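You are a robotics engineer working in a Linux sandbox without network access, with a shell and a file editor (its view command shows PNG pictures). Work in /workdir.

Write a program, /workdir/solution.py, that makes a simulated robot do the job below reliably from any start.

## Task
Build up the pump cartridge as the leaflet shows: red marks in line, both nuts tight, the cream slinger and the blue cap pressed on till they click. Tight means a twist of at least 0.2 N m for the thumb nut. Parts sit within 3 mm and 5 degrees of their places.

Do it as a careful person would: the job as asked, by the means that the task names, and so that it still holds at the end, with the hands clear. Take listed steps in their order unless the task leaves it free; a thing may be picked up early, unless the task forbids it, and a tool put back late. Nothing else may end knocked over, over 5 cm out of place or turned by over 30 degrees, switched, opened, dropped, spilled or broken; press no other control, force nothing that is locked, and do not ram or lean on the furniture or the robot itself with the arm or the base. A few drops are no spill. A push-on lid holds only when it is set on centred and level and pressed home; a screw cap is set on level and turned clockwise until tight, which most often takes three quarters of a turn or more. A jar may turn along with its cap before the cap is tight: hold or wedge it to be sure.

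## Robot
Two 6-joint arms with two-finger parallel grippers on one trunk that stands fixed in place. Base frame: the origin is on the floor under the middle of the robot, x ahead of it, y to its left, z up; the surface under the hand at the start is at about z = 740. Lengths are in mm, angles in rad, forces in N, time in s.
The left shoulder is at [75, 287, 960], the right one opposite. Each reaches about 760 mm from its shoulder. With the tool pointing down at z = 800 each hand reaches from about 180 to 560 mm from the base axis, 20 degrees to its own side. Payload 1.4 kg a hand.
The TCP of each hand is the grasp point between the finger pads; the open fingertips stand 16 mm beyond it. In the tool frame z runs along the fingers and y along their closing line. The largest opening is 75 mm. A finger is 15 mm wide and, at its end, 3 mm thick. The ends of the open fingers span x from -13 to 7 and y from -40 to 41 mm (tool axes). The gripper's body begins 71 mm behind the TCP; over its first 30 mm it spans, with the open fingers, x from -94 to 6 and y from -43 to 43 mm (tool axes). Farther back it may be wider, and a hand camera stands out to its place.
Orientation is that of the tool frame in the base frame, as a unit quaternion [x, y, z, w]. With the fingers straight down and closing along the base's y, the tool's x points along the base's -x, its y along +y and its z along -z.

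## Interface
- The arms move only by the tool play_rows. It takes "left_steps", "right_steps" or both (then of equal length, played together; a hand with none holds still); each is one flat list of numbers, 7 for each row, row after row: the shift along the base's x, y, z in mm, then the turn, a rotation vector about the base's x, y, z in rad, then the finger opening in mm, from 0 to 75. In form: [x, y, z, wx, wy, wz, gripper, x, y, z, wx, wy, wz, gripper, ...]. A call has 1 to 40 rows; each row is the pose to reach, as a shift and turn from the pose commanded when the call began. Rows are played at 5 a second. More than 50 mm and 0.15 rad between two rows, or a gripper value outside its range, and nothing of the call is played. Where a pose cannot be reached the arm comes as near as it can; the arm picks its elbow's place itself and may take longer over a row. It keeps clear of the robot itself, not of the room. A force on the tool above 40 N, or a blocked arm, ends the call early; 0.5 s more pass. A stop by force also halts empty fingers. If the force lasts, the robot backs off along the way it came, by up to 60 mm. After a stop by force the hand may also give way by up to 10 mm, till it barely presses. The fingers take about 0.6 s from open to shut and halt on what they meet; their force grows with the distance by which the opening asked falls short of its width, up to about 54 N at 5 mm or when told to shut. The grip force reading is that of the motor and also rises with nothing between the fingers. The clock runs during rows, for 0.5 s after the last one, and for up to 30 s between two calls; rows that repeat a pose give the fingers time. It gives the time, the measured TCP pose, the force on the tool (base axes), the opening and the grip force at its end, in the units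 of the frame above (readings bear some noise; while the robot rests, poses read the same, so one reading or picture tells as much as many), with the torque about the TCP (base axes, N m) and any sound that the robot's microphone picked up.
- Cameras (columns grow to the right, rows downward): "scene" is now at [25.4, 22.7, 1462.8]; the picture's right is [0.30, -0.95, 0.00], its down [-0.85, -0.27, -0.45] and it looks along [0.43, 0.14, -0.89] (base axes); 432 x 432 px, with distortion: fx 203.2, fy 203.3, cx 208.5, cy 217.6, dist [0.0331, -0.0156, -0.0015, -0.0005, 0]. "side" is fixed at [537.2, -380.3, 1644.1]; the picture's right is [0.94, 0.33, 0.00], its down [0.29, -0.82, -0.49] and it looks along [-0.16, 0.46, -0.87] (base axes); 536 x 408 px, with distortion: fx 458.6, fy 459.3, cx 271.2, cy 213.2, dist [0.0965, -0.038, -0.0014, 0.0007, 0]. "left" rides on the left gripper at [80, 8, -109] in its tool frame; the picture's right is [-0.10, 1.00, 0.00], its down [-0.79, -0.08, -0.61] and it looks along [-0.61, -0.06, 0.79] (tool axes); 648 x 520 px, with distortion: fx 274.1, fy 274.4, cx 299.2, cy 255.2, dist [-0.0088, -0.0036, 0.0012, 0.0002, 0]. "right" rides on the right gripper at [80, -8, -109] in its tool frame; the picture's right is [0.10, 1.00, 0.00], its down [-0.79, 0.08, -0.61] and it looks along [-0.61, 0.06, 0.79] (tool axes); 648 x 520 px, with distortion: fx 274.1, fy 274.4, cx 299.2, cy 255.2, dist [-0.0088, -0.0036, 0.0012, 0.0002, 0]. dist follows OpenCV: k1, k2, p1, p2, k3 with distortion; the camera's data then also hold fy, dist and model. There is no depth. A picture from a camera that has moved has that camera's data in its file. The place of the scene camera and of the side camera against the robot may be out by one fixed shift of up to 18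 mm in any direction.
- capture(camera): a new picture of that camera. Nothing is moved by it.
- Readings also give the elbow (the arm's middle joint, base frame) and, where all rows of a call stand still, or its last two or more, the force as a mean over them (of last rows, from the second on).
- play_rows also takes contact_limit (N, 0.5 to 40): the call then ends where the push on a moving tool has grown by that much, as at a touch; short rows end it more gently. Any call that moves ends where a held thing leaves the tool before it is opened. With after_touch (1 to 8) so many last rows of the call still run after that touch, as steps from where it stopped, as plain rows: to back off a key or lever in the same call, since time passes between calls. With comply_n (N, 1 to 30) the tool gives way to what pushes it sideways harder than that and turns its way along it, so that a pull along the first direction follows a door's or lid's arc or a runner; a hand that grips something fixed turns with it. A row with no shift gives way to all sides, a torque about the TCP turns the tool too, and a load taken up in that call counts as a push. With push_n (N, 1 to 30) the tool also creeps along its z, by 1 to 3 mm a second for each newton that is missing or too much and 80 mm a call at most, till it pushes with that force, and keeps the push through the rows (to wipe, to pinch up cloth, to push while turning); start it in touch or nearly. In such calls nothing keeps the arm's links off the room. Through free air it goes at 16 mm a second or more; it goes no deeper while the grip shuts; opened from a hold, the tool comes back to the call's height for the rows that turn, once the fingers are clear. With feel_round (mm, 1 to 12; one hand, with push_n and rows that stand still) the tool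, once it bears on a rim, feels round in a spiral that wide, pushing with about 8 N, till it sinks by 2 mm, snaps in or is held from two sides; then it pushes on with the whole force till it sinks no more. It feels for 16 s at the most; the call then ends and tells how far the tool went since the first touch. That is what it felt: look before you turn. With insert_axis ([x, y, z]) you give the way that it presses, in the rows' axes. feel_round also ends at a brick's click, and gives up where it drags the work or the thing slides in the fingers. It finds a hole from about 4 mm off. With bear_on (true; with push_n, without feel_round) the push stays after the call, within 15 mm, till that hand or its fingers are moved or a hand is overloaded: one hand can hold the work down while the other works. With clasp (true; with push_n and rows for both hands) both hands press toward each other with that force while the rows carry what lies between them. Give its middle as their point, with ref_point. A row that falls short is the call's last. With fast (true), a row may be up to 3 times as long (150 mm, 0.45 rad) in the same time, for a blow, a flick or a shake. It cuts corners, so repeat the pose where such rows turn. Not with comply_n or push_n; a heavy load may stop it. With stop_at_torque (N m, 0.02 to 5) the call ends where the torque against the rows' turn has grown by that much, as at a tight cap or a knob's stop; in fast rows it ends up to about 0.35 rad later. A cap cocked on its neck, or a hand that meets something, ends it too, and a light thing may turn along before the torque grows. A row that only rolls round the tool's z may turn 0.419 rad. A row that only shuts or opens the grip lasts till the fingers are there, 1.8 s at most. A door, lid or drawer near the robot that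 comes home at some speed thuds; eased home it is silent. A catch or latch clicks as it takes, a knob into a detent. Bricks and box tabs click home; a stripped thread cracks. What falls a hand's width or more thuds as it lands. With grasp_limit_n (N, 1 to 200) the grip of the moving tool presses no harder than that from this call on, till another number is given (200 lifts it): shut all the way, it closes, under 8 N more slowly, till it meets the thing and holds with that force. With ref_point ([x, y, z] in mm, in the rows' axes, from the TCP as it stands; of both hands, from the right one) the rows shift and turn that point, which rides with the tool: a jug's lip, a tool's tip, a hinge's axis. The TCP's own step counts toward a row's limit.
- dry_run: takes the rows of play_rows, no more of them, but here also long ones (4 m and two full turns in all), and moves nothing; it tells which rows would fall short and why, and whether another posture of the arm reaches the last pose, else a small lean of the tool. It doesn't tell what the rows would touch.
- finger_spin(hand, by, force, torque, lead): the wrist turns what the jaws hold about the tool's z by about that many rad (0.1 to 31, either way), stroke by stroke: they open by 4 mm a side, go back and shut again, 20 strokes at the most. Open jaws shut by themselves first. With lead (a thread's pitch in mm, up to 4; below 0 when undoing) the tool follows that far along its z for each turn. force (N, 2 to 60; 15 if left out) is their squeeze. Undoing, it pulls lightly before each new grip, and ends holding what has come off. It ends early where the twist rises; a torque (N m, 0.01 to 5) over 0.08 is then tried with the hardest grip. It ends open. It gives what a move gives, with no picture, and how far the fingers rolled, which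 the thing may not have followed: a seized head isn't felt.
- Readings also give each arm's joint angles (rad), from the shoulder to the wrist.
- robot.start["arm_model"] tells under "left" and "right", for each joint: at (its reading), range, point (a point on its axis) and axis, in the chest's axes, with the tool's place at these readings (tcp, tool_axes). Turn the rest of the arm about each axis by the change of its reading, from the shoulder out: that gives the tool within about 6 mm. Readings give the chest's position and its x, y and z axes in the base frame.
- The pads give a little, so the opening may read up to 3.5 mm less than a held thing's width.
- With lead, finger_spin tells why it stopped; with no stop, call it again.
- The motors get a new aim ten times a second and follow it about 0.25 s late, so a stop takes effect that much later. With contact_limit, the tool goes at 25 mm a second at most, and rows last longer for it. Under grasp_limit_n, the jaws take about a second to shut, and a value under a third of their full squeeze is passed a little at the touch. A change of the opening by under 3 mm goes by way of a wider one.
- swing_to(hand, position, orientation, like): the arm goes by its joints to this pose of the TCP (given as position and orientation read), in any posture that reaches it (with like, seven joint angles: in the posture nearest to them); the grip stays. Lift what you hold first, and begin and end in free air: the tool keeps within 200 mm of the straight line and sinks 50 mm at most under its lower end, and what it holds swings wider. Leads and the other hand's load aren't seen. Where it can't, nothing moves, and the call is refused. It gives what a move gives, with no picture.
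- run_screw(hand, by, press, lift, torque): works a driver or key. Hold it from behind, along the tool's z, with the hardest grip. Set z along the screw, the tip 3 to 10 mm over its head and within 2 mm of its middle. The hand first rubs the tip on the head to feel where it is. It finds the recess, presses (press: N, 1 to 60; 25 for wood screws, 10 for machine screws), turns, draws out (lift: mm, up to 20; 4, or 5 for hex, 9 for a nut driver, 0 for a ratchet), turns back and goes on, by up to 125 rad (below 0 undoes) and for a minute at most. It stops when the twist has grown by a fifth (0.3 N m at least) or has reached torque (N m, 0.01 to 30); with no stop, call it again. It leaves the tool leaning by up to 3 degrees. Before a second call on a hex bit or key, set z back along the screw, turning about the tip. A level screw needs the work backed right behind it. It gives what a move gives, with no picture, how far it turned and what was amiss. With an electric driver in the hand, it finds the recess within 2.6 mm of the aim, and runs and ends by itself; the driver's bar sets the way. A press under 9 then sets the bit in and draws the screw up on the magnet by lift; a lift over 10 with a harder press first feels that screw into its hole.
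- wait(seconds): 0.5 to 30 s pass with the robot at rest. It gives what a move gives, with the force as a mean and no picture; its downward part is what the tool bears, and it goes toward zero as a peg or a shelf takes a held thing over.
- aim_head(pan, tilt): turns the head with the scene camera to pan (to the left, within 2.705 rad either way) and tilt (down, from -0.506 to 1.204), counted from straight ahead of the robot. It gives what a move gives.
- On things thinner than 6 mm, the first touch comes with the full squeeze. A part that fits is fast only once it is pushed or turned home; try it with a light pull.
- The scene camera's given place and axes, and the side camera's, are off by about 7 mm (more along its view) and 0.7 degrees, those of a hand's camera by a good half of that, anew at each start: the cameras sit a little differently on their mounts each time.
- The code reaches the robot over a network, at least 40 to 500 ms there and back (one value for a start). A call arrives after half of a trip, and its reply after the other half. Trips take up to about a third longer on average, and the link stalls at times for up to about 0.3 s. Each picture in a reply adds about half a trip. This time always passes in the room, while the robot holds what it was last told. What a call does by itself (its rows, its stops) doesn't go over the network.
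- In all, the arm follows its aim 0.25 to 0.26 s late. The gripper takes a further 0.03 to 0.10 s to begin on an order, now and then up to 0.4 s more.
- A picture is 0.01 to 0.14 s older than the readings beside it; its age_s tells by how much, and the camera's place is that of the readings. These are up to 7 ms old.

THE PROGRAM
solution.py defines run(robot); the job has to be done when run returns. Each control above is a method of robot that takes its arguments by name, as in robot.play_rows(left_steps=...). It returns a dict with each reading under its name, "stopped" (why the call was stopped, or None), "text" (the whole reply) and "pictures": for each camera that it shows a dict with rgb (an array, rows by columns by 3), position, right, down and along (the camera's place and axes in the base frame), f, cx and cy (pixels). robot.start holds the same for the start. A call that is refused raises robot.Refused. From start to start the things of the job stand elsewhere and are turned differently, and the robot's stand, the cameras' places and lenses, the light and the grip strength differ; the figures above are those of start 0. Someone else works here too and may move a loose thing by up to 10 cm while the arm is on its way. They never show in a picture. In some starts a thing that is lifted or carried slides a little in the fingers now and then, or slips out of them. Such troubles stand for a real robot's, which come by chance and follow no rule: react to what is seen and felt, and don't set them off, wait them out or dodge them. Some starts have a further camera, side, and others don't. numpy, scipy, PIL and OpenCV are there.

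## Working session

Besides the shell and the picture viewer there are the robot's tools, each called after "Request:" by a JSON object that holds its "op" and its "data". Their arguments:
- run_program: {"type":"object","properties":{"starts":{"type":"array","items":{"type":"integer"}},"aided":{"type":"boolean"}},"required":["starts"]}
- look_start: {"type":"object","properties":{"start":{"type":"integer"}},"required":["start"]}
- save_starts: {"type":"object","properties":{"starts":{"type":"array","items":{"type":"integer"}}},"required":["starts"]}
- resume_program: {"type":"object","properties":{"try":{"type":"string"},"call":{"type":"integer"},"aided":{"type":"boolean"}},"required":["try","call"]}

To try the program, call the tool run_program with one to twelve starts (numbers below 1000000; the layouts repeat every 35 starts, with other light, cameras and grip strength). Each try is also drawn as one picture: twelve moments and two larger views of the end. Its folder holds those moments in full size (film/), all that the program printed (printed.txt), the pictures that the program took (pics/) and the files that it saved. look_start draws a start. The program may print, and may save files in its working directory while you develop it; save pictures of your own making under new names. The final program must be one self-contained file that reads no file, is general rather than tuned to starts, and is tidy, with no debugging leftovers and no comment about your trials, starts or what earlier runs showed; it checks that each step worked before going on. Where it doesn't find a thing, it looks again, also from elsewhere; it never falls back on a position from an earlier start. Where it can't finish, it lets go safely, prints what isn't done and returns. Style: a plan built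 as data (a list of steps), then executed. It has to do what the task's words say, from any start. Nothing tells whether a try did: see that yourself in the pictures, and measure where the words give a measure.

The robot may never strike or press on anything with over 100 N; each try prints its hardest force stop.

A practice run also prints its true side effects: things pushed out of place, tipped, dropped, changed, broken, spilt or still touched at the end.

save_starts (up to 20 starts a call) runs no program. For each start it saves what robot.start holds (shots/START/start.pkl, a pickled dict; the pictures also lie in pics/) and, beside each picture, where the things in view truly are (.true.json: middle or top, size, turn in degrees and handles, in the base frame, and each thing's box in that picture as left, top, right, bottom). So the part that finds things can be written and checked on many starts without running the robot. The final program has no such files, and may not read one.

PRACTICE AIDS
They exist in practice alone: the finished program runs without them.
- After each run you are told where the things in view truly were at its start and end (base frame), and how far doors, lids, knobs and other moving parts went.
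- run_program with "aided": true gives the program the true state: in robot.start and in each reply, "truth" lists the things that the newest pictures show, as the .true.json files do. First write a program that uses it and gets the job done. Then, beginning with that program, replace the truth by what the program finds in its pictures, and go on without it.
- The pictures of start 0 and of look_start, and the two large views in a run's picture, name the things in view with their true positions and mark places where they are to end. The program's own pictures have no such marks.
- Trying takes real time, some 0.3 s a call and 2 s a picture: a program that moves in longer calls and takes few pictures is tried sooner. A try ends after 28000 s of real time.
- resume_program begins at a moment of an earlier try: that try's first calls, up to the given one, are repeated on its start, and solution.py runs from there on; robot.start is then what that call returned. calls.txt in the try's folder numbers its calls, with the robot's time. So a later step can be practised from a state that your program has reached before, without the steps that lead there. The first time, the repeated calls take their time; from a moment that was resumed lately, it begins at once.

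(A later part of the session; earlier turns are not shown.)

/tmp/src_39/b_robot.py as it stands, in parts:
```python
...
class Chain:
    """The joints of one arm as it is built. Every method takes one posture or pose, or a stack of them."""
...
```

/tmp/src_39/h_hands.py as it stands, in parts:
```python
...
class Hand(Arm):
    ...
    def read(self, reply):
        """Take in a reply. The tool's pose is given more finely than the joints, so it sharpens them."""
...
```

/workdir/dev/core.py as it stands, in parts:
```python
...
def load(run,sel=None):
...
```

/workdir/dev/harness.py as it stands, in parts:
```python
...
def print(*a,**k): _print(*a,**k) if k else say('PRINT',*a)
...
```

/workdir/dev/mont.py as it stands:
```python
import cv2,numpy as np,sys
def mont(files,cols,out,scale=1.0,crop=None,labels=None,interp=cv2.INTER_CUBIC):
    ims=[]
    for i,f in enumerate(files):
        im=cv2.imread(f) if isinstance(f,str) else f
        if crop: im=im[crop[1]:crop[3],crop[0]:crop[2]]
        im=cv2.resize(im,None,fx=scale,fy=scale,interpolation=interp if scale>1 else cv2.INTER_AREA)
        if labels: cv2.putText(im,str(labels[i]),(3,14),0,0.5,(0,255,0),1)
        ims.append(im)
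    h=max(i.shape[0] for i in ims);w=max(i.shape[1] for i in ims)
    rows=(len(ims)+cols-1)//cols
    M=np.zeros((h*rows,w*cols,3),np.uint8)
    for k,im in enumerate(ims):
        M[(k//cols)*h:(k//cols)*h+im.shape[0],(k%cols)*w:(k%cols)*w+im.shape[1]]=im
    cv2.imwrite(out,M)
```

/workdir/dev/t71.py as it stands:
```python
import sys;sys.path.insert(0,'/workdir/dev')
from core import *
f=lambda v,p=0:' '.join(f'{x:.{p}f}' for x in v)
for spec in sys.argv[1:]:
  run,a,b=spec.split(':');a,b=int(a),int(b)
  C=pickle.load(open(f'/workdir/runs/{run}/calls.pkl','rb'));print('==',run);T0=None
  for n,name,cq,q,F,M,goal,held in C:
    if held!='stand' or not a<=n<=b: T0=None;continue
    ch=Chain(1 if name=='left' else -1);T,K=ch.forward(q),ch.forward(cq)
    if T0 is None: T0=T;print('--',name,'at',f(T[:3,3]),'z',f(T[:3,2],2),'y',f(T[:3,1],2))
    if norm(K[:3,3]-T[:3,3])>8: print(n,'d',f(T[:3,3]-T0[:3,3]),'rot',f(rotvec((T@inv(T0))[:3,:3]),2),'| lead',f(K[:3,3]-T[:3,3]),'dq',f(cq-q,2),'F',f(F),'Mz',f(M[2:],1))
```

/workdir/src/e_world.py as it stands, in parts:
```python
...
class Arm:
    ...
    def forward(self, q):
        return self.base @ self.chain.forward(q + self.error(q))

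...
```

Request:
{"op": "run_program", "data": {"starts": [281,283,289,291,295,298,299,311,314,301,287,284], "aided": true}}

```text
start 281: the program ran to its end; ended at 1906 s after 699 calls; force stops 0; side effects: none; picture: runs/040_start281/film.png
truly, at the start (base frame, mm): cartridge stand middle [566.0, 100.0, 794.0], turned -79.0 degrees; thick stator ring middle [415.0, 207.0, 751.0], turned -163.0 degrees; middle plate middle [505.0, 481.0, 760.0], turned 80.0 degrees; thin stator ring middle [557.0, 375.0, 763.0], turned 14.0 degrees; end cover middle [617.0, 547.0, 758.0], turned -122.0 degrees; tall rotor middle [545.0, 248.0, 766.0], turned 37.0 degrees; short rotor middle [663.0, 397.0, 762.0], turned -85.0 degrees; long vane middle [381.0, -90.0, 760.0], turned -90.0 degrees; short vane middle [598.0, -8.0, 748.0], turned 108.0 degrees; dowel pin middle [446.0, -90.0, 759.0], turned -90.0 degrees; clamp washer middle [446.0, -200.0, 764.0], turned -90.0 degrees; long vane middle [381.0, -145.0, 760.0], turned -90.0 degrees; short vane middle [449.0, 93.0, 748.0], turned 159.0 degrees; dowel pin middle [446.0, -145.0, 759.0], turned -90.0 degrees; clamp washer middle [446.0, -255.0, 764.0], turned -90.0 degrees; bearing bush middle [311.0, -194.0, 748.0], turned -18.0 degrees
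truly, at the end (base frame, mm): cartridge stand middle [540.0, 112.0, 794.0], turned -69.0 degrees; thick stator ring middle [541.0, 111.0, 785.0], turned -69.0 degrees; middle plate middle [540.0, 113.0, 801.0], turned -69.0 degrees; thin stator ring middle [540.0, 112.0, 814.0], turned -69.0 degrees; end cover middle [540.0, 112.0, 828.0], turned -68.0 degrees; tall rotor middle [540.0, 112.0, 789.0], turned -69.0 degrees; short rotor middle [540.0, 112.0, 828.0], turned -68.0 degrees; clamp washer middle [555.0, 75.0, 836.0], turned -121.0 degrees; clamp washer middle [524.0, 150.0, 836.0], turned -70.0 degrees; bearing bush middle [540.0, 112.0, 833.0], turned -14.0 degrees; exhaust valve middle [560.0, 120.0, 835.0], turned -124.0 degrees; thumb nut middle [554.0, 74.0, 847.0], turned -117.0 degrees; thumb nut middle [525.0, 150.0, 847.0], turned -77.0 degrees; gas ballast cap middle [520.0, 105.0, 838.0], turned -65.0 degrees; oil slinger middle [540.0, 112.0, 848.0], turned 48.0 degrees; cartridge leaflet middle [787.0, 139.0, 873.0], turned -88.0 degrees

start 283: the program ran to its end; ended at 2242 s after 832 calls; force stops 0; side effects: none; picture: runs/040_start283/film.png
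truly, at the start (base frame, mm): cartridge stand middle [561.0, 158.0, 794.0], turned -72.0 degrees; thick stator ring middle [328.0, 357.0, 763.0], turned -173.0 degrees; middle plate middle [637.0, 591.0, 754.0], turned 111.0 degrees; thin stator ring middle [410.0, 207.0, 748.0], turned 134.0 degrees; end cover middle [342.0, 523.0, 761.0], turned -178.0 degrees; tall rotor middle [686.0, 453.0, 766.0], turned -153.0 degrees; short rotor middle [371.0, 606.0, 777.0], turned -179.0 degrees; long vane middle [381.0, -40.0, 760.0], turned -90.0 degrees; dowel pin middle [446.0, -40.0, 759.0], turned -90.0 degrees; clamp washer middle [446.0, -150.0, 764.0], turned -90.0 degrees; long vane middle [381.0, -95.0, 760.0], turned -90.0 degrees; short vane middle [338.0, 74.0, 748.0], turned 178.0 degrees; dowel pin middle [446.0, -95.0, 759.0], turned -90.0 degrees; clamp washer middle [446.0, -205.0, 764.0], turned -90.0 degrees; bearing bush middle [347.0, 113.0, 748.0], turned -149.0 degrees; exhaust valve middle [344.0, 23.0, 750.0], turned 174.0 degrees
truly, at the end (base frame, mm): cartridge stand middle [546.0, 183.0, 794.0], turned -72.0 degrees; thick stator ring middle [547.0, 182.0, 785.0], turned -72.0 degrees; middle plate middle [546.0, 184.0, 801.0], turned -72.0 degrees; thin stator ring middle [547.0, 182.0, 814.0], turned -72.0 degrees; end cover middle [546.0, 183.0, 828.0], turned -72.0 degrees; tall rotor middle [546.0, 183.0, 789.0], turned 108.0 degrees; short rotor middle [546.0, 183.0, 828.0], turned 108.0 degrees; clamp washer middle [559.0, 145.0, 836.0], turned -102.0 degrees; short vane middle [551.0, 167.0, 814.0], turned 108.0 degrees; clamp washer middle [533.0, 221.0, 836.0], turned -133.0 degrees; bearing bush middle [546.0, 184.0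, 833.0], turned 79.0 degrees; exhaust valve middle [567.0, 189.0, 835.0], turned -32.0 degrees; thumb nut middle [559.0, 144.0, 847.0], turned 71.0 degrees; thumb nut middle [533.0, 221.0, 847.0], turned 80.0 degrees; gas ballast cap middle [526.0, 177.0, 838.0], turned 84.0 degrees; oil slinger middle [546.0, 183.0, 848.0], turned -179.0 degrees

start 289: the program ran to its end; ended at 2461 s after 806 calls; force stops 0; side effects: none; picture: runs/040_start289/film.png
truly, at the start (base frame, mm): cartridge stand middle [524.0, 35.0, 794.0], turned 15.0 degrees; thick stator ring middle [275.0, 302.0, 766.0], turned 163.0 degrees; middle plate middle [326.0, 552.0, 755.0], turned 44.0 degrees; thin stator ring middle [296.0, 444.0, 763.0], turned -4.0 degrees; end cover middle [570.0, 491.0, 755.0], turned 92.0 degrees; tall rotor middle [671.0, 376.0, 766.0], turned 6.0 degrees; short rotor middle [468.0, 461.0, 777.0], turned -113.0 degrees; long vane middle [331.0, -90.0, 760.0], turned -90.0 degrees; short vane middle [428.0, 145.0, 748.0], turned -101.0 degrees; dowel pin middle [396.0, -90.0, 759.0], turned -90.0 degrees; clamp washer middle [396.0, -200.0, 764.0], turned -90.0 degrees; long vane middle [331.0, -145.0, 760.0], turned -90.0 degrees; short vane middle [237.0, 12.0, 748.0], turned 111.0 degrees; dowel pin middle [396.0, -145.0, 759.0], turned -90.0 degrees; clamp washer middle [396.0, -255.0, 764.0], turned -90.0 degrees; bearing bush middle [625.0, -174.0, 748.0], turned 106.0 degrees
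truly, at the end (base frame, mm): cartridge stand middle [497.0, 45.0, 794.0], turned 13.0 degrees; thick stator ring middle [496.0, 45.0, 785.0], turned 13.0 degrees; middle plate middle [496.0, 45.0, 801.0], turned 13.0 degrees; thin stator ring middle [498.0, 45.0, 814.0], turned 13.0 degrees; end cover middle [571.0, 491.0, 755.0], turned 92.0 degrees; tall rotor middle [497.0, 45.0, 789.0], turned 13.0 degrees; short rotor middle [497.0, 46.0, 828.0], turned -167.0 degrees; short vane middle [511.0, 49.0, 814.0], turned 13.0 degrees; clamp washer middle [396.0, -200.0, 764.0], turned -90.0 degrees; short vane middle [481.0, 42.0, 814.0], turned 13.0 degrees; clamp washer middle [396.0, -255.0, 764.0], turned -90.0 degrees; bearing bush middle [625.0, -174.0, 748.0], turned 106.0 degrees; exhaust valve middle [717.0, -213.0, 750.0], turned -164.0 degrees; thumb nut middle [247.0, -179.0, 749.0], turned -152.0 degrees; thumb nut middle [281.0, -125.0, 749.0], turned -108.0 degrees; gas ballast cap middle [372.0, 148.0, 752.0], turned -39.0 degrees

start 291: the program ran to its end; ended at 719 s after 271 calls; force stops 0; side effects: none; picture: runs/040_start291/film.png
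truly, at the start (base frame, mm): cartridge stand middle [558.0, 165.0, 794.0], turned 171.0 degrees; thick stator ring middle [370.0, 303.0, 751.0], turned 172.0 degrees; middle plate middle [394.0, 613.0, 760.0], turned -86.0 degrees; thin stator ring middle [347.0, 464.0, 763.0], turned -128.0 degrees; end cover middle [510.0, 535.0, 761.0], turned 94.0 degrees; tall rotor middle [566.0, 296.0, 766.0], turned 7.0 degrees; short rotor middle [612.0, 502.0, 777.0], turned 141.0 degrees; long vane middle [381.0, 10.0, 760.0], turned -90.0 degrees; short vane middle [434.0, 107.0, 748.0], turned 34.0 degrees; dowel pin middle [446.0, 10.0, 759.0], turned -90.0 degrees; clamp washer middle [446.0, -100.0, 764.0], turned -90.0 degrees; long vane middle [381.0, -45.0, 760.0], turned -90.0 degrees; short vane middle [608.0, 77.0, 748.0], turned -114.0 degrees; dowel pin middle [446.0, -45.0, 759.0], turned -90.0 degrees; clamp washer middle [446.0, -155.0, 764.0], turned -90.0 degrees; bearing bush middle [644.0, 61.0, 748.0], turned 85.0 degrees
truly, at the end (base frame, mm): cartridge stand middle [395.0, 184.0, 794.0], turned 153.0 degrees; thick stator ring middle [394.0, 185.0, 785.0], turned 152.0 degrees; middle plate middle [394.0, 613.0, 760.0], turned -86.0 degrees; thin stator ring middle [347.0, 464.0, 763.0], turned -128.0 degrees; end cover middle [510.0, 535.0, 761.0], turned 94.0 degrees; tall rotor middle [566.0, 296.0, 766.0], turned 7.0 degrees; short rotor middle [612.0, 502.0, 777.0], turned 141.0 degrees; long vane middle [381.0, 10.0, 760.0], turned -90.0 degrees; short vane middle [428.0, 99.0, 748.0], turned 31.0 degrees; dowel pin middle [401.0, 177.0, 777.0], turned 97.0 degrees; clamp washer middle [446.0, -100.0, 764.0], turned -90.0 degrees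; long vane middle [381.0, -45.0, 760.0], turned -90.0 degrees; short vane middle [608.0, 77.0, 748.0], turned -114.0 degrees; dowel pin middle [362.0, 182.0, 775.0], turned -73.0 degrees; clamp washer middle [446.0, -155.0, 764.0], turned -90.0 degrees; bearing bush middle [644.0, 61.0, 748.0], turned 85.0 degrees

start 295: the program ran to its end; ended at 3550 s after 1181 calls; force stops 1, the hardest at 40 N; side effects: none; picture: runs/040_start295/film.png
truly, at the start (base frame, mm): cartridge stand middle [611.0, 284.0, 794.0], turned 8.0 degrees; thick stator ring middle [411.0, 299.0, 751.0], turned 162.0 degrees; middle plate middle [672.0, 474.0, 757.0], turned 80.0 degrees; thin stator ring middle [424.0, 623.0, 763.0], turned 173.0 degrees; end cover middle [475.0, 176.0, 746.0], turned 93.0 degrees; tall rotor middle [566.0, 763.0, 766.0], turned 54.0 degrees; short rotor middle [473.0, 388.0, 769.0], turned -17.0 degrees; long vane middle [431.0, 60.0, 760.0], turned -90.0 degrees; short vane middle [566.0, 191.0, 748.0], turned -50.0 degrees; dowel pin middle [496.0, 60.0, 759.0], turned -90.0 degrees; clamp washer middle [496.0, -50.0, 764.0], turned -90.0 degrees; long vane middle [431.0, 5.0, 760.0], turned -90.0 degrees; short vane middle [356.0, 84.0, 748.0], turned -142.0 degrees; dowel pin middle [496.0, 5.0, 759.0], turned -90.0 degrees; clamp washer middle [496.0, -105.0, 764.0], turned -90.0 degrees; bearing bush middle [452.0, -191.0, 748.0], turned 41.0 degrees
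truly, at the end (base frame, mm): cartridge stand middle [581.0, 283.0, 794.0], turned 7.0 degrees; thick stator ring middle [580.0, 283.0, 785.0], turned 7.0 degrees; middle plate middle [581.0, 283.0, 801.0], turned 7.0 degrees; thin stator ring middle [581.0, 283.0, 814.0], turned 7.0 degrees; end cover middle [580.0, 283.0, 828.0], turned 7.0 degrees; tall rotor middle [580.0, 283.0, 789.0], turned 7.0 degrees; short rotor middle [581.0, 283.0, 828.0], turned 6.0 degrees; long vane middle [595.0, 285.0, 785.0], turned 7.0 degrees; clamp washer middle [621.0, 288.0, 836.0], turned -97.0 degrees; long vane middle [566.0, 281.0, 785.0], turned 7.0 degrees; short vane middle [597.0, 285.0, 814.0], turned -174.0 degrees; clamp washer middle [540.0, 277.0, 836.0], turned -48.0 degrees; bearing bush middle [581.0, 283.0, 833.0], turned 111.0 degrees; exhaust valve middle [577.0, 304.0, 835.0], turned 32.0 degrees; thumb nut middle [540.0, 278.0, 847.0], turned -56.0 degrees; thumb nut middle [621.0, 288.0, 847.0], turned 134.0 degrees

start 298: the program ran to its end; ended at 1843 s after 691 calls; force stops 0; side effects: none; picture: runs/040_start298/film.png
truly, at the start (base frame, mm): cartridge stand middle [594.0, 178.0, 794.0], turned -133.0 degrees; thick stator ring middle [404.0, 578.0, 763.0], turned -117.0 degrees; middle plate middle [397.0, 456.0, 760.0], turned -157.0 degrees; thin stator ring middle [615.0, 620.0, 757.0], turned -92.0 degrees; end cover middle [390.0, 255.0, 746.0], turned -122.0 degrees; tall rotor middle [506.0, 665.0, 766.0], turned -69.0 degrees; short rotor middle [646.0, 443.0, 777.0], turned -85.0 degrees; long vane middle [449.0, -41.0, 760.0], turned -91.0 degrees; short vane middle [396.0, 86.0, 748.0], turned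 -111.0 degrees; dowel pin middle [514.0, -43.0, 759.0], turned -91.0 degrees; clamp washer middle [512.0, -153.0, 764.0], turned -91.0 degrees; long vane middle [448.0, -96.0, 760.0], turned -91.0 degrees; short vane middle [429.0, 116.0, 748.0], turned 170.0 degrees; dowel pin middle [513.0, -98.0, 759.0], turned -91.0 degrees; clamp washer middle [511.0, -208.0, 764.0], turned -91.0 degrees; bearing bush middle [524.0, -342.0, 748.0], turned -121.0 degrees
truly, at the end (base frame, mm): cartridge stand middle [565.0, 180.0, 794.0], turned -135.0 degrees; thick stator ring middle [566.0, 181.0, 785.0], turned -135.0 degrees; middle plate middle [565.0, 181.0, 801.0], turned -135.0 degrees; thin stator ring middle [566.0, 181.0, 814.0], turned -134.0 degrees; end cover middle [564.0, 180.0, 828.0], turned -135.0 degrees; tall rotor middle [565.0, 180.0, 789.0], turned -135.0 degrees; short rotor middle [564.0, 180.0, 828.0], turned -136.0 degrees; clamp washer middle [537.0, 151.0, 836.0], turned -135.0 degrees; clamp washer middle [594.0, 209.0, 836.0], turned -105.0 degrees; bearing bush middle [564.0, 180.0, 833.0], turned -109.0 degrees; exhaust valve middle [579.0, 165.0, 835.0], turned 35.0 degrees; thumb nut middle [536.0, 152.0, 847.0], turned 161.0 degrees; thumb nut middle [594.0, 209.0, 847.0], turned -146.0 degrees; gas ballast cap middle [549.0, 195.0, 838.0], turned 74.0 degrees; oil slinger middle [564.0, 180.0, 848.0], turned -48.0 degrees; cartridge leaflet middle [870.0, 181.0, 873.0], turned -92.0 degrees

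start 299: the program ran to its end; ended at 2110 s after 781 calls; force stops 0; side effects: none; picture: runs/040_start299/film.png
truly, at the start (base frame, mm): cartridge stand middle [566.0, 116.0, 794.0], turned 52.0 degrees; thick stator ring middle [394.0, 255.0, 761.0], turned 142.0 degrees; middle plate middle [524.0, 515.0, 760.0], turned 172.0 degrees; thin stator ring middle [526.0, 378.0, 763.0], turned -88.0 degrees; end cover middle [396.0, 97.0, 746.0], turned -65.0 degrees; tall rotor middle [673.0, 542.0, 764.0], turned 11.0 degrees; short rotor middle [431.0, 352.0, 777.0], turned 71.0 degrees; long vane middle [381.0, -90.0, 760.0], turned -90.0 degrees; short vane middle [410.0, -326.0, 748.0], turned 151.0 degrees; dowel pin middle [446.0, -90.0, 759.0], turned -90.0 degrees; clamp washer middle [446.0, -200.0, 764.0], turned -90.0 degrees; long vane middle [381.0, -145.0, 760.0], turned -90.0 degrees; short vane middle [303.0, -126.0, 748.0], turned -29.0 degrees; dowel pin middle [446.0, -145.0, 759.0], turned -90.0 degrees; clamp washer middle [446.0, -255.0, 764.0], turned -90.0 degrees; bearing bush middle [313.0, -238.0, 748.0], turned -14.0 degrees
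truly, at the end (base frame, mm): cartridge stand middle [543.0, 132.0, 794.0], turned 45.0 degrees; thick stator ring middle [544.0, 133.0, 785.0], turned 45.0 degrees; middle plate middle [543.0, 133.0, 801.0], turned -135.0 degrees; thin stator ring middle [543.0, 133.0, 814.0], turned 45.0 degrees; end cover middle [543.0, 133.0, 828.0], turned 45.0 degrees; tall rotor middle [543.0, 132.0, 789.0], turned -135.0 degrees; short rotor middle [544.0, 132.0, 828.0], turned -135.0 degrees; clamp washer middle [572.0, 161.0, 836.0], turned -104.0 degrees; short vane middle [533.0, 122.0, 814.0], turned -135.0 degrees; clamp washer middle [515.0, 104.0, 836.0], turned -54.0 degrees; bearing bush middle [544.0, 132.0, 833.0], turned 92.0 degrees; exhaust valve middle [528.0, 148.0, 835.0], turned -29.0 degrees; thumb nut middle [572.0, 161.0, 847.0], turned 38.0 degrees; thumb nut middle [515.0, 104.0, 847.0], turned 161.0 degrees; gas ballast cap middle [558.0, 118.0, 838.0], turned 127.0 degrees; oil slinger middle [544.0, 132.0, 848.0], turned 118.0 degrees

start 311: the program ran to its end; ended at 2328 s after 783 calls; force stops 0; side effects: none; picture: runs/040_start311/film.png
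truly, at the start (base frame, mm): cartridge stand middle [606.0, 229.0, 794.0], turned -9.0 degrees; thick stator ring middle [483.0, 385.0, 766.0], turned -12.0 degrees; middle plate middle [659.0, 637.0, 745.0], turned -7.0 degrees; thin stator ring middle [490.0, 543.0, 763.0], turned -113.0 degrees; end cover middle [384.0, 238.0, 746.0], turned 143.0 degrees; tall rotor middle [695.0, 348.0, 764.0], turned -13.0 degrees; short rotor middle [350.0, 363.0, 762.0], turned 82.0 degrees; long vane middle [431.0, -40.0, 760.0], turned -90.0 degrees; short vane middle [455.0, 144.0, 748.0], turned -23.0 degrees; dowel pin middle [496.0, -40.0, 759.0], turned -90.0 degrees; clamp washer middle [496.0, -150.0, 764.0], turned -90.0 degrees; long vane middle [431.0, -95.0, 760.0], turned -90.0 degrees; short vane middle [548.0, 96.0, 748.0], turned -5.0 degrees; dowel pin middle [496.0, -95.0, 759.0], turned -90.0 degrees; clamp washer middle [496.0, -205.0, 764.0], turned -90.0 degrees; bearing bush middle [652.0, -319.0, 748.0], turned 126.0 degrees
truly, at the end (base frame, mm): cartridge stand middle [575.0, 231.0, 794.0], turned -9.0 degrees; thick stator ring middle [576.0, 230.0, 785.0], turned -9.0 degrees; middle plate middle [574.0, 230.0, 801.0], turned -9.0 degrees; thin stator ring middle [576.0, 231.0, 814.0], turned -8.0 degrees; end cover middle [575.0, 230.0, 828.0], turned -8.0 degrees; tall rotor middle [576.0, 231.0, 789.0], turned -9.0 degrees; short rotor middle [576.0, 231.0, 828.0], turned 171.0 degrees; long vane middle [559.0, 233.0, 785.0], turned -9.0 degrees; short vane middle [592.0, 229.0, 814.0], turned -9.0 degrees; clamp washer middle [616.0, 225.0, 836.0], turned 10.0 degrees; long vane middle [590.0, 229.0, 785.0], turned -8.0 degrees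; short vane middle [561.0, 233.0, 814.0], turned -9.0 degrees; clamp washer middle [535.0, 237.0, 836.0], turned -7.0 degrees; bearing bush middle [576.0, 231.0, 833.0], turned -51.0 degrees; exhaust valve middle [578.0, 252.0, 835.0], turned -17.0 degrees; thumb nut middle [535.0, 237.0, 847.0], turned 57.0 degrees

start 314: the program ran to its end; ended at 2008 s after 713 calls; force stops 0; side effects: none; picture: runs/040_start314/film.png
truly, at the start (base frame, mm): cartridge stand middle [524.0, 68.0, 794.0], turned 125.0 degrees; thick stator ring middle [343.0, 443.0, 766.0], turned 91.0 degrees; middle plate middle [344.0, 570.0, 745.0], turned -2.0 degrees; thin stator ring middle [629.0, 449.0, 748.0], turned 23.0 degrees; end cover middle [354.0, 202.0, 746.0], turned -134.0 degrees; tall rotor middle [592.0, 207.0, 766.0], turned 163.0 degrees; short rotor middle [479.0, 311.0, 777.0], turned -104.0 degrees; long vane middle [331.0, -90.0, 760.0], turned -90.0 degrees; short vane middle [252.0, -338.0, 748.0], turned 130.0 degrees; dowel pin middle [396.0, -90.0, 759.0], turned -90.0 degrees; clamp washer middle [396.0, -200.0, 764.0], turned -90.0 degrees; long vane middle [331.0, -145.0, 760.0], turned -90.0 degrees; short vane middle [647.0, -334.0, 748.0], turned 58.0 degrees; dowel pin middle [396.0, -145.0, 759.0], turned -90.0 degrees; clamp washer middle [396.0, -255.0, 764.0], turned -90.0 degrees; bearing bush middle [260.0, -251.0, 748.0], turned -63.0 degrees
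truly, at the end (base frame, mm): cartridge stand middle [505.0, 90.0, 794.0], turned 125.0 degrees; thick stator ring middle [506.0, 90.0, 785.0], turned 125.0 degrees; middle plate middle [506.0, 90.0, 801.0], turned -55.0 degrees; thin stator ring middle [504.0, 90.0, 814.0], turned 125.0 degrees; end cover middle [505.0, 90.0, 828.0], turned 125.0 degrees; tall rotor middle [505.0, 90.0, 789.0], turned 125.0 degrees; short rotor middle [505.0, 90.0, 828.0], turned 124.0 degrees; long vane middle [514.0, 76.0, 785.0], turned -55.0 degrees; clamp washer middle [482.0, 123.0, 836.0], turned -44.0 degrees; long vane middle [496.0, 103.0, 785.0], turned -57.0 degrees; dowel pin middle [507.0, 57.0, 775.0], turned -70.0 degrees; clamp washer middle [529.0, 57.0, 836.0], turned -42.0 degrees; bearing bush middle [505.0, 89.0, 833.0], turned 74.0 degrees; exhaust valve middle [487.0, 77.0, 835.0], turned 165.0 degrees; thumb nut middle [528.0, 56.0, 847.0], turned 68.0 degrees; thumb nut middle [482.0, 123.0, 847.0], turned -37.0 degrees

start 301: the program ran to its end; ended at 1884 s after 703 calls; force stops 0; side effects: none; picture: runs/040_start301/film.png
truly, at the start (base frame, mm): cartridge stand middle [517.0, 111.0, 794.0], turned -1.0 degrees; thick stator ring middle [293.0, 309.0, 766.0], turned 169.0 degrees; middle plate middle [511.0, 557.0, 758.0], turned 83.0 degrees; thin stator ring middle [325.0, 461.0, 763.0], turned 13.0 degrees; end cover middle [540.0, 304.0, 761.0], turned -134.0 degrees; tall rotor middle [578.0, 403.0, 764.0], turned -32.0 degrees; short rotor middle [416.0, 237.0, 762.0], turned 102.0 degrees; long vane middle [331.0, -90.0, 760.0], turned -90.0 degrees; short vane middle [251.0, -320.0, 748.0], turned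 -86.0 degrees; dowel pin middle [396.0, -90.0, 759.0], turned -90.0 degrees; clamp washer middle [396.0, -200.0, 764.0], turned -90.0 degrees; long vane middle [331.0, -145.0, 760.0], turned -90.0 degrees; short vane middle [256.0, -137.0, 748.0], turned 25.0 degrees; dowel pin middle [396.0, -145.0, 759.0], turned -90.0 degrees; clamp washer middle [396.0, -255.0, 764.0], turned -90.0 degrees; bearing bush middle [387.0, -378.0, 748.0], turned 23.0 degrees
truly, at the end (base frame, mm): cartridge stand middle [507.0, 124.0, 794.0], turned -4.0 degrees; thick stator ring middle [508.0, 124.0, 785.0], turned -5.0 degrees; middle plate middle [507.0, 125.0, 801.0], turned -4.0 degrees; thin stator ring middle [507.0, 124.0, 814.0], turned -4.0 degrees; end cover middle [507.0, 124.0, 828.0], turned -4.0 degrees; tall rotor middle [508.0, 124.0, 789.0], turned -4.0 degrees; short rotor middle [508.0, 124.0, 828.0], turned 176.0 degrees; clamp washer middle [547.0, 121.0, 836.0], turned -14.0 degrees; short vane middle [524.0, 123.0, 814.0], turned 176.0 degrees; clamp washer middle [467.0, 126.0, 836.0], turned -124.0 degrees; bearing bush middle [508.0, 124.0, 833.0], turned 5.0 degrees; exhaust valve middle [509.0, 145.0, 835.0], turned -158.0 degrees; thumb nut middle [467.0, 126.0, 847.0], turned -17.0 degrees; thumb nut middle [548.0, 121.0, 847.0], turned -38.0 degrees; gas ballast cap middle [506.0, 102.0, 839.0], turned 76.0 degrees; oil slinger middle [508.0, 124.0, 848.0], turned 132.0 degrees

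start 287: the program ran to its end; ended at 2624 s after 863 calls; force stops 0; side effects: none; picture: runs/040_start287/film.png
truly, at the start (base frame, mm): cartridge stand middle [631.0, 74.0, 794.0], turned 80.0 degrees; thick stator ring middle [403.0, 140.0, 751.0], turned -24.0 degrees; middle plate middle [691.0, 437.0, 754.0], turned 9.0 degrees; thin stator ring middle [356.0, 554.0, 757.0], turned 40.0 degrees; end cover middle [418.0, 298.0, 761.0], turned -82.0 degrees; tall rotor middle [635.0, 209.0, 766.0], turned -176.0 degrees; short rotor middle [595.0, 428.0, 777.0], turned 92.0 degrees; long vane middle [431.0, -90.0, 760.0], turned -90.0 degrees; short vane middle [453.0, -379.0, 748.0], turned -125.0 degrees; clamp washer middle [496.0, -200.0, 764.0], turned -90.0 degrees; long vane middle [431.0, -145.0, 760.0], turned -90.0 degrees; short vane middle [504.0, -358.0, 748.0], turned 0.0 degrees; dowel pin middle [496.0, -145.0, 759.0], turned -90.0 degrees; clamp washer middle [496.0, -255.0, 764.0], turned -90.0 degrees; bearing bush middle [595.0, -356.0, 748.0], turned 175.0 degrees; exhaust valve middle [672.0, -35.0, 750.0], turned -85.0 degrees
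truly, at the end (base frame, mm): cartridge stand middle [428.0, 102.0, 794.0], turned 115.0 degrees; thick stator ring middle [428.0, 102.0, 785.0], turned 115.0 degrees; middle plate middle [429.0, 102.0, 801.0], turned -65.0 degrees; thin stator ring middle [428.0, 102.0, 814.0], turned 114.0 degrees; end cover middle [428.0, 102.0, 828.0], turned 115.0 degrees; tall rotor middle [428.0, 102.0, 789.0], turned 115.0 degrees; short rotor middle [428.0, 102.0, 828.0], turned 114.0 degrees; clamp washer middle [445.0, 66.0, 836.0], turned 116.0 degrees; clamp washer middle [410.0, 138.0, 836.0], turned -7.0 degrees; bearing bush middle [428.0, 102.0, 833.0], turned -178.0 degrees; exhaust valve middle [408.0, 93.0, 835.0], turned -118.0 degrees; thumb nut middle [411.0, 139.0, 847.0], turned -53.0 degrees; thumb nut middle [445.0, 65.0, 847.0], turned -155.0 degrees; gas ballast cap middle [447.0, 111.0, 838.0], turned 79.0 degrees; oil slinger middle [428.0, 102.0, 848.0], turned -19.0 degrees; small parts board middle [536.0, -175.0, 751.0], turned -90.0 degrees

start 284: the program ran to its end; ended at 2251 s after 855 calls; force stops 0; side effects: none; picture: runs/040_start284/film.png
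truly, at the start (base frame, mm): cartridge stand middle [603.0, 111.0, 794.0], turned 69.0 degrees; thick stator ring middle [416.0, 378.0, 766.0], turned 92.0 degrees; middle plate middle [725.0, 582.0, 755.0], turned -179.0 degrees; thin stator ring middle [564.0, 603.0, 762.0], turned 93.0 degrees; end cover middle [426.0, 508.0, 761.0], turned -1.0 degrees; tall rotor middle [686.0, 378.0, 764.0], turned -146.0 degrees; short rotor middle [555.0, 478.0, 777.0], turned 108.0 degrees; long vane middle [431.0, -40.0, 760.0], turned -90.0 degrees; short vane middle [478.0, 196.0, 748.0], turned -126.0 degrees; dowel pin middle [496.0, -40.0, 759.0], turned -90.0 degrees; clamp washer middle [496.0, -150.0, 764.0], turned -90.0 degrees; long vane middle [431.0, -95.0, 760.0], turned -90.0 degrees; short vane middle [444.0, -339.0, 748.0], turned 79.0 degrees; dowel pin middle [496.0, -95.0, 759.0], turned -90.0 degrees; clamp washer middle [496.0, -205.0, 764.0], turned -90.0 degrees; bearing bush middle [675.0, 246.0, 748.0], turned -106.0 degrees
truly, at the end (base frame, mm): cartridge stand middle [353.0, 107.0, 794.0], turned 60.0 degrees; thick stator ring middle [354.0, 107.0, 785.0], turned 60.0 degrees; middle plate middle [354.0, 107.0, 801.0], turned 60.0 degrees; thin stator ring middle [353.0, 107.0, 814.0], turned 61.0 degrees; end cover middle [354.0, 107.0, 828.0], turned 60.0 degrees; tall rotor middle [353.0, 107.0, 789.0], turned 60.0 degrees; short rotor middle [354.0, 107.0, 828.0], turned 60.0 degrees; short vane middle [362.0, 121.0, 814.0], turned 59.0 degrees; clamp washer middle [333.0, 72.0, 836.0], turned 125.0 degrees; bearing bush middle [354.0, 107.0, 833.0], turned -102.0 degrees; exhaust valve middle [335.0, 118.0, 835.0], turned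 -58.0 degrees; thumb nut middle [373.0, 142.0, 847.0], turned 12.0 degrees; thumb nut middle [333.0, 72.0, 847.0], turned 22.0 degrees; gas ballast cap middle [372.0, 97.0, 838.0], turned 163.0 degrees; oil slinger middle [354.0, 107.0, 848.0], turned 70.0 degrees; small parts board middle [536.0, -125.0, 751.0], turned -90.0 degrees
```

```bash
cd /workdir; python dev/sm.py '040*' | cut -c1-900
```

```text
## 040_start281: 45 sv; 493 TQ x3; 626 !snap x2; 699 end real 2741s cpu 211s; 
## 040_start283: 51 sv; 340 [10+] right arm cannot go straight there; 342 [10+] no hand can get at it x2; 505 [12+] washer does not go home; 616 TQ; 657 [15+] thumb nut's thread does not catch; 710 TQ; 778 !snap x2; 832 end real 3046s cpu 285s; 
## 040_start284: 75 sv; 115 !stopped in row 2 (right hand): the arm was blocked;  stopped in row 2 (right hand): the ar; 117 [survey+] stopped in row 2 (right hand): arm was blocked; commanded pose is now; 148 !stopped in row 2 (right hand): the arm was blocked;  stopped in row 2 (right hand): the ar; 150 [survey+] stopped in row 2 (right hand): arm was blocked; commanded pose is now; 524 [13+] right arm cannot go straight there; 548 [13+] washer does not go home; 657 TQ x3; 794 !snap x2; 855 end real 3056s cpu 328s; 
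## 040_start287: 57 sv; 122 !stopped in row 2 (left hand): the arm was blocked;  stopped in row 2 (left hand): the arm ; 124 [survey+] stopped in row 2 (left hand): arm was blocked; commanded pose is now ; 290 [6+] middle plate is not where it was; 305 !stopped in row 8 (left hand): the arm was blocked (hand on something outside);  stopped in; 305 [6+] stopped in row 8 (left hand): arm was blocked (hand on something outs; 358 [8+] short rotor is not where it was; 459 [10+] short vane does not go in x2; 660 TQ x2; 803 !snap x2; 863 end real 3315s cpu 292s; 
## 040_start289: 111 sv; 259 SLIP; 626 [11+] no end cover is to be seen x3; 800 [11+]GAVE UP end cover ('no end cover is to be seen'); 806 end real 2976s cpu 590s; 
## 040_start291: 45 sv; 192 [2+] thick stator ring does not go home x3; 259 [2+]GAVE UP thick stator ring ('thick stator ring does not go home'); 271 end real 1105s cpu 122s; 
## 040_start295: 45 sv; 227 [6+] fingers, 0.0 mm apart, missed middle plate; 611 TQ x3; 753 !stopped in row 5 (right hand): the force on the tool passed its limit at 40 N (the reading; 753 [17+] stopped in row 5 (right hand): force on tool passed its limit at 40 N; 849 !snap; 935 [18+] no grip was found from which blue cap can be fitted; 984 SLIP; 1070 [18+] no grip was found from which blue cap can be fitted; 1149 [18+]GAVE UP blue cap ('no grip was found from which blue cap can be fitted; 1181 end real 4000s cpu 588s; 
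## 040_start298: 63 sv; 476 TQ x2; 633 !snap x2; 691 end real 2671s cpu 218s; 
## 040_start299: 57 sv; 68 !stopped in row 2 (right hand): the arm was blocked;  stopped in row 2 (right hand): the ar; 70 [survey+] stopped in row 2 (right hand): arm was blocked; commanded pose is now; 559 TQ x2; 695 !snap x2; 781 end real 2847s cpu 255s; 
## 040_start301: 81 sv; 364 [11+] end cover is not where it was; 500 TQ x2; 634 !snap x2; 703 end real 2729s cpu 236s; 
## 040_start311: 58 sv; 251 [6+] middle plate is not where it was; 560 TQ x2; 717 !snap x2; 783 end real 3193s cpu 273s; 
## 040_start314: 45 sv; 510 TQ x4; 655 !snap x2; 713 end real 2750s cpu 228s; 
```

```bash
cd /workdir/dev; W=170 ./lf 040_start291 45 200 " see " | head -60; python t71.py 040_start284:100:150 040_start299:55:70 040_start287:112:123 | cut -c1-130
```

```text
 45 identify [327.5 50 762] red valve 0.60 tilt 1 proof 0 
 45 identify [602.5 77.5 749] short vane 0.52 tilt 0 proof 0 [1.9s]
 45 identify [427.5 107.5 749] short vane 0.53 tilt 0 proof 0 [1.9s]
 45 found 24
 45 ==== checkpoint survey real 390s cpu 67s
 45 plan_slide [-31.18 18 0] [] [1.5s]
 51 close_on 60.0 of 60.0 
 61 slide_stand [-31 18 0] got [525 182 795] [1.5s]
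 65 identify [525 180 753] stand 0.68 tilt 0 proof 0 
 65 seek_stand [526 180 795] 170 true [([530, 178, 794], 170, 0)] [2.7s]
 65 plan_slide [-7.16 -3.04 0] [] [1.4s]
 65 ==== checkpoint stand real 460s cpu 74s
 65 choose_grip dowel pin at [441 11 746] cost 0.19 left w=6.0 lean=1 [3.8s]
 72 close_on 4.5 of 6.0 
 79 line_up [1.0s]
 81 tap 12 aim [0 0] [-1 -1.3 9.5] [-0.9 -0.6 4.8] F [0.3 0.6 1.2] 
 82 lower [-0.1 -0.3 3.7] lean 4 left 
 87 inspect [0.31 0.26] [86, 87] [([28.4, 17.2], 22, 136, 0)] 
 92 inspect [0.43 5.77] [90, 92] [([28.4, 17.2], 22, 136, 0)] 
 99 bear_down 0 [0 0.6 0.8] 
 100 press [3.5s]
 100 ==== checkpoint 1 dowel pin real 587s cpu 87s
 100 choose_grip dowel pin at [441 11 746] cost 0.51 left w=6.0 lean=15 [3.2s]
 106 close_on 4.5 of 6.0 
 113 line_up [1.0s]
 115 tap 12 aim [0 0] [-1 -1.1 7.8] [-0.9 -2.2 6.4] F [-1.9 1.5 -1.1] 
 116 lower [0.3 -0.8 3.8] lean 10 left 
 121 inspect [0.32 -1.38] [120, 121] [([-22.2, 22.5], 29, -100, 43), ([28.4, 17.2], 22, 136, 0)] 
 125 inspect [0.12 -0.93] [123, 125] [([-22.2, 22.5], 29, -100, 43), ([28.4, 17.2], 22, 136, 0)] 
 148 identify [550 132.5 775] dowel pin 0.12 tilt 91 proof 0 
 154 identify [505 127.5 749] dowel pin 0.01 tilt 90 proof 0 
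 154 identify [667.5 190 775] dowel pin -0.18 tilt 0 proof 0 
 160 identify [697.5 197.5 775] dowel pin -0.08 tilt 55 proof 0 
 160 identify [672.5 207.5 775] dowel pin -0.16 tilt 0 proof 0 
 166 identify [685 192.5 775] dowel pin -0.23 tilt 0 proof 0 
 166 identify [665 172.5 775] dowel pin -0.13 tilt 0 proof 0 
 172 identify [707.5 170 775] dowel pin 0.18 tilt 89 proof 0 
 172 seek dowel pin [(([495, 168, 775]), 0)] true [([548, 152, 782], 70, 43), ([499, 166, 775], -54, 0)] [14.4s]
 172 ==== checkpoint 2 dowel pin real 766s cpu 107s
 172 tell_way_round 66 172 tilt 0 true [([370, 303, 751], 172, 0)] 
 172 choose_grip thick stator ring at [365 305 740] cost 0.63 left w=60.0 lean=15 
 178 close_on 59.6 of 60.0 
 185 line_up [1.3s]
 187 tap 74 aim [0 0] [-0.3 -0.7 73.3] [0.1 -0.5 69.4] F [-1.8 0.8 -6.3] 
 189 tap 14 aim [0 -0.3] [0 0.4 14.1] [-0.3 0 8.2] F [-0.9 0.5 -5.3] 
 192 lower TROUBLE the thick stator ring does not go home
 192 PRINT trying again: the thick stator ring does not go home

== 040_start284
-- right at 585 94 789 z 0.34 0.74 -0.58 y -0.92 0.38 -0.06
109 d 0 0 0 rot 0.00 0.00 0.00 | lead -16 22 26 dq 0.03 -0.04 -0.00 0.03 -0.06 -0.00 F 10 4 -8 Mz -0.1
110 d -3 0 -0 rot 0.00 0.00 -0.01 | lead -27 24 21 dq 0.03 -0.04 -0.00 0.06 -0.08 -0.00 F 11 3 -9 Mz -0.2
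111 d -7 0 -0 rot 0.00 0.00 -0.02 | lead -37 27 15 dq 0.04 -0.03 -0.00 0.08 -0.11 -0.00 F 11 2 -6 Mz -0.2
112 d -10 0 -1 rot 0.00 0.01 -0.02 | lead -48 29 10 dq 0.05 -0.03 0.01 0.09 -0.13 0.00 F 9 1 -6 Mz -0.3
113 d -15 0 -1 rot 0.00 0.01 -0.01 | lead -58 31 4 dq 0.06 -0.03 0.02 0.11 -0.14 0.01 F 14 3 -6 Mz -0.5
114 d -21 0 -0 rot -0.00 0.01 -0.01 | lead -66 32 -1 dq 0.06 -0.02 0.02 0.12 -0.16 0.02 F 15 3 -7 Mz -0.6
-- right at 560 91 787 z 0.37 0.73 -0.57 y -0.91 0.41 -0.05
131 d 0 0 0 rot 0.00 0.00 0.00 | lead -14 17 24 dq 0.02 -0.05 0.02 0.01 -0.05 0.00 F 8 4 -7 Mz 0.0
132 d -3 1 -0 rot 0.01 -0.00 -0.01 | lead -26 19 18 dq 0.03 -0.05 0.01 0.05 -0.07 0.00 F 10 1 -5 Mz -0.1
133 d -7 0 -0 rot 0.00 0.00 -0.02 | lead -37 22 12 dq 0.04 -0.04 0.01 0.07 -0.10 0.00 F 6 0 -6 Mz -0.4
134 d -9 1 -0 rot 0.01 0.00 -0.02 | lead -48 24 6 dq 0.05 -0.04 0.03 0.09 -0.12 0.01 F 12 2 -7 Mz -0.3
135 d -15 1 -0 rot 0.00 0.01 -0.01 | lead -58 26 1 dq 0.05 -0.03 0.02 0.11 -0.15 0.01 F 11 0 -6 Mz -0.5
136 d -21 1 -0 rot 0.00 0.01 -0.02 | lead -65 26 -3 dq 0.06 -0.03 0.02 0.13 -0.17 0.01 F 14 1 -1 Mz -0.5
137 d -28 1 -0 rot -0.00 0.02 -0.02 | lead -71 27 -6 dq 0.06 -0.02 0.03 0.13 -0.18 0.02 F 12 -0 1 Mz -0.6
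138 d -37 0 -1 rot 0.00 0.02 -0.02 | lead -75 27 -8 dq 0.06 -0.02 0.02 0.14 -0.19 0.02 F 11 -0 1 Mz -0.7
139 d -44 0 -0 rot 0.00 0.02 -0.02 | lead -78 27 -10 dq 0.07 -0.02 0.03 0.14 -0.19 0.02 F 17 2 0 Mz -0.4
140 d -51 0 -1 rot -0.00 0.02 -0.03 | lead -83 27 -11 dq 0.07 -0.02 0.03 0.14 -0.21 0.02 F 13 -1 -0 Mz -0.6
141 d -57 1 -1 rot 0.00 0.02 -0.03 | lead -85 26 -12 dq 0.07 -0.02 0.03 0.15 -0.21 0.02 F 14 -1 0 Mz -0.6
142 d -63 0 -0 rot 0.01 0.02 -0.03 | lead -85 26 -12 dq 0.07 -0.02 0.03 0.15 -0.21 0.02 F 14 -0 0 Mz -0.7
143 d -70 0 -1 rot 0.00 0.02 -0.03 | lead -84 26 -12 dq 0.07 -0.02 0.02 0.15 -0.22 0.02 F 12 -0 0 Mz -0.8
144 d -76 0 -1 rot 0.00 0.02 -0.03 | lead -85 25 -12 dq 0.07 -0.02 0.03 0.14 -0.22 0.02 F 13 -1 1 Mz -0.8
145 d -83 0 -0 rot 0.00 0.02 -0.03 | lead -84 25 -12 dq 0.07 -0.01 0.03 0.14 -0.22 0.02 F 12 -1 -0 Mz -0.8
146 d -89 1 -0 rot 0.00 0.02 -0.04 | lead -85 24 -12 dq 0.07 -0.02 0.03 0.14 -0.22 0.02 F 13 -1 -0 Mz -0.7
147 d -95 1 -1 rot 0.00 0.02 -0.04 | lead -85 23 -12 dq 0.07 -0.02 0.03 0.13 -0.22 0.02 F 12 -1 -0 Mz -0.8
== 040_start299
-- right at 546 100 775 z 0.46 0.62 -0.64 y -0.81 0.59 -0.02
64 d 0 0 0 rot 0.00 0.00 0.00 | lead -10 43 41 dq 0.05 -0.04 -0.02 -0.06 -0.06 0.03 F 4 -4 -4 Mz 0.4
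65 d -1 1 -0 rot -0.00 0.00 -0.00 | lead -20 53 42 dq 0.06 -0.04 -0.02 -0.07 -0.07 0.04 F 3 -8 -2 Mz 0.4
66 d -2 2 0 rot -0.00 0.00 -0.01 | lead -32 64 42 dq 0.08 -0.04 -0.02 -0.07 -0.11 0.04 F 6 -8 -3 Mz 0.1
67 d -4 4 -0 rot -0.00 0.01 -0.02 | lead -44 74 44 dq 0.09 -0.04 -0.01 -0.07 -0.15 0.04 F -1 -15 -3 Mz -0.2
== 040_start287
-- left at 500 129 761 z 0.25 -0.68 -0.69 y 0.87 0.47 -0.14
112 d 0 0 0 rot 0.00 0.00 0.00 | lead -82 -20 -9 dq 0.04 0.00 0.05 0.22 -0.15 0.02 F 13 0 0 Mz 0.7
113 d -9 1 -1 rot 0.00 0.00 0.00 | lead -84 -20 -9 dq 0.04 0.00 0.05 0.22 -0.16 0.02 F 13 1 0 Mz 0.7
114 d -18 2 -1 rot 0.00 -0.00 0.01 | lead -86 -20 -9 dq 0.04 0.01 0.05 0.23 -0.16 0.02 F 14 0 1 Mz 0.8
115 d -26 3 -1 rot -0.00 -0.00 0.01 | lead -90 -20 -9 dq 0.04 0.00 0.06 0.23 -0.16 0.02 F 14 1 -0 Mz 0.7
116 d -34 3 -1 rot -0.00 -0.00 0.01 | lead -92 -20 -10 dq 0.04 0.00 0.06 0.24 -0.16 0.02 F 12 1 0 Mz 0.8
117 d -43 4 -2 rot 0.00 0.00 0.01 | lead -92 -19 -9 dq 0.04 0.01 0.06 0.24 -0.16 0.02 F 15 1 0 Mz 0.4
118 d -53 4 -3 rot 0.00 0.00 0.01 | lead -92 -19 -8 dq 0.04 0.01 0.05 0.24 -0.16 0.02 F 15 2 0 Mz 0.8
119 d -62 5 -2 rot 0.00 0.00 0.02 | lead -93 -18 -9 dq 0.04 0.01 0.05 0.25 -0.17 0.01 F 13 2 0 Mz 0.6
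120 d -70 5 -3 rot 0.00 0.01 0.02 | lead -94 -17 -8 dq 0.04 0.00 0.06 0.24 -0.17 0.01 F 14 1 0 Mz 0.8
121 d -79 6 -3 rot 0.01 0.01 0.02 | lead -94 -17 -8 dq 0.04 0.01 0.06 0.24 -0.18 0.01 F 14 2 0 Mz 0.8
```

```bash
cd /workdir; cat > dev/t72.py <<'E'
import sys,glob;sys.path.insert(0,'/workdir/dev')
from core import *
import re
for run in sorted(glob.glob('/workdir/runs/03[0-7]_*')):
  try: C=pickle.load(open(run+'/calls.pkl','rb'))
  except Exception: continue
  seq=[];out=[]
  for c in C+[(0,)*8]:
    if c[7]=='stand': seq.append(c)
    elif seq and (c[1]==seq[0][1] or c[1]==0):
        n,name,cq,q,F,M,goal,held=seq[0];ch=Chain(1 if name=='left' else -1)
        prev=[d for d in C if d[1]==name and d[0]<n][-1];nxt=[d for d in C if d[1]==name and d[0]>n][0]
        T0,T1,G=ch.forward(prev[3]),ch.forward(q),ch.forward(nxt[6])
        out.append(f'{name[0]} {norm((G-T0)[:3,3]):.0f}->{norm((T1-T0)[:3,3]):.0f} F{norm(F[:2]):.0f}');seq=[]
  if out: print(run[-12:],' | '.join(out),'blocked' if re.search('slide_stand TROUBLE stopped',open(run+'/log.txt').read()) else '')
E
python dev/t72.py; cd dev;  W=170 ./lf 040_start291 192 271 " see " | head -50
```

```text
030_start143 l 89->89 F14 
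030_start144 r 127->127 F6 | l 38->38 F15 blocked
030_start149 l 60->60 F17 | r 75->75 F15 
030_start152 r 85->85 F17 
030_start155 l 70->70 F10 | l 62->62 F15 
030_start158 l 86->86 F15 | l 18->18 F15 
030_start171 l 146->146 F14 
030_start174 l 90->90 F14 
033_start180 l 100->100 F12 
033_start182 l 65->65 F13 | l 246->246 F12 
033_start185 l 81->81 F13 
033_start186 l 70->70 F14 
033_start189 l 52->52 F14 | l 69->69 F14 | l 86->86 F14 
033_start194 l 185->185 F16 
034_start211 l 68->68 F12 | l 124->124 F15 
034_start219 l 60->60 F16 | l 57->57 F15 | r 29->29 F15 
034_start224 l 48->48 F15 | l 61->61 F16 | l 138->138 F15 
034_start225 l 65->65 F12 | l 67->67 F14 
034_start226 l 53->53 F16 | l 49->49 F14 
034_start231 l 46->46 F15 | l 65->65 F15 
034_start241 l 65->65 F16 | l 70->70 F14 
034_start244 l 98->98 F13 
035_start246 l 68->68 F13 | l 123->123 F14 
035_start249 r 167->167 F15 
035_start260 l 66->66 F14 | l 70->70 F13 
035_start272 l 58->58 F17 
035_start274 l 16->16 F17 
035_start276 l 65->65 F14 | l 26->26 F17 | l 48->48 F14 
035_start279 l 89->89 F12 
 192 lower TROUBLE the thick stator ring does not go home
 192 PRINT trying again: the thick stator ring does not go home
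 201 line_up [1.0s]
 203 tap 74 aim [0 0] [0.4 -0.9 71.8] [0.8 -0.6 66] F [0.9 -0.3 -5.4] 
 205 tap 14 aim [0.4 -0.3] [-0.8 -0.2 11.1] [-0.2 -1 8.1] F [4.7 -1.7 -6.2] 
 208 lower TROUBLE the thick stator ring does not go home
 208 PRINT trying again: the thick stator ring does not go home
 211 choose_grip thick stator ring at [345 184 740] cost 0.65 left w=60.0 lean=15 
 217 set_down [343 186 760] 
 223 identify [345 182.5 762] thick stator ring 0.70 tilt 0 proof 32 [1.7s]
 223 seek thick stator ring [(([346, 182, 751]), 0)] true [([352, 181, 751], 135, 0)] [3.4s]
 223 tell_way_round 32 135 tilt 0 true [([352, 181, 751], 135, 0)] 
 223 choose_grip thick stator ring at [346 182 740] cost 0.63 left w=60.0 lean=15 
 229 close_on 59.7 of 60.0 
 236 line_up [1.3s]
 238 tap 74 aim [0 0] [-0.9 -0.6 70.6] [-1.4 -0.4 67] F [-0.6 -0.5 -6.9] 
 240 tap 14 aim [-0.7 -0.2] [-1.4 -0.5 12.9] [-1.2 -0.2 7.6] F [1.6 -0.3 -7] 
 243 lower TROUBLE the thick stator ring does not go home
 243 PRINT trying again: the thick stator ring does not go home
 252 line_up 
 254 tap 74 aim [0 0] [-1.1 1 70.3] [-0.7 0.7 68.7] F [4.6 -1.7 -5.3] 
 256 tap 14 aim [-0.3 0.3] [-0.5 0.5 13.7] [-0.5 0.7 6.9] F [-0.7 0.3 -6.7] 
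 259 lower TROUBLE the thick stator ring does not go home
 259 GAVE UP thick stator ring Trouble('the thick stator ring does not go home')
 265 set_down [339 207 760] [1.4s]
 269 END 16 [([0, 0], 0, 0, 0), ([1.3, -0.4], 34, -1, 0), ([-8.5, 3.5], 33, -56, 90), ([28.5, 16.8], 22, 134, 3)]
 271 END 16 [([0, 0], 0, 0, 0), ([1.3, -0.4], 34, -1, 0), ([-8.5, 3.5], 33, -56, 90), ([28.5, 16.8], 22, 134, 3)]
 271 end real 1105s cpu 122s
```

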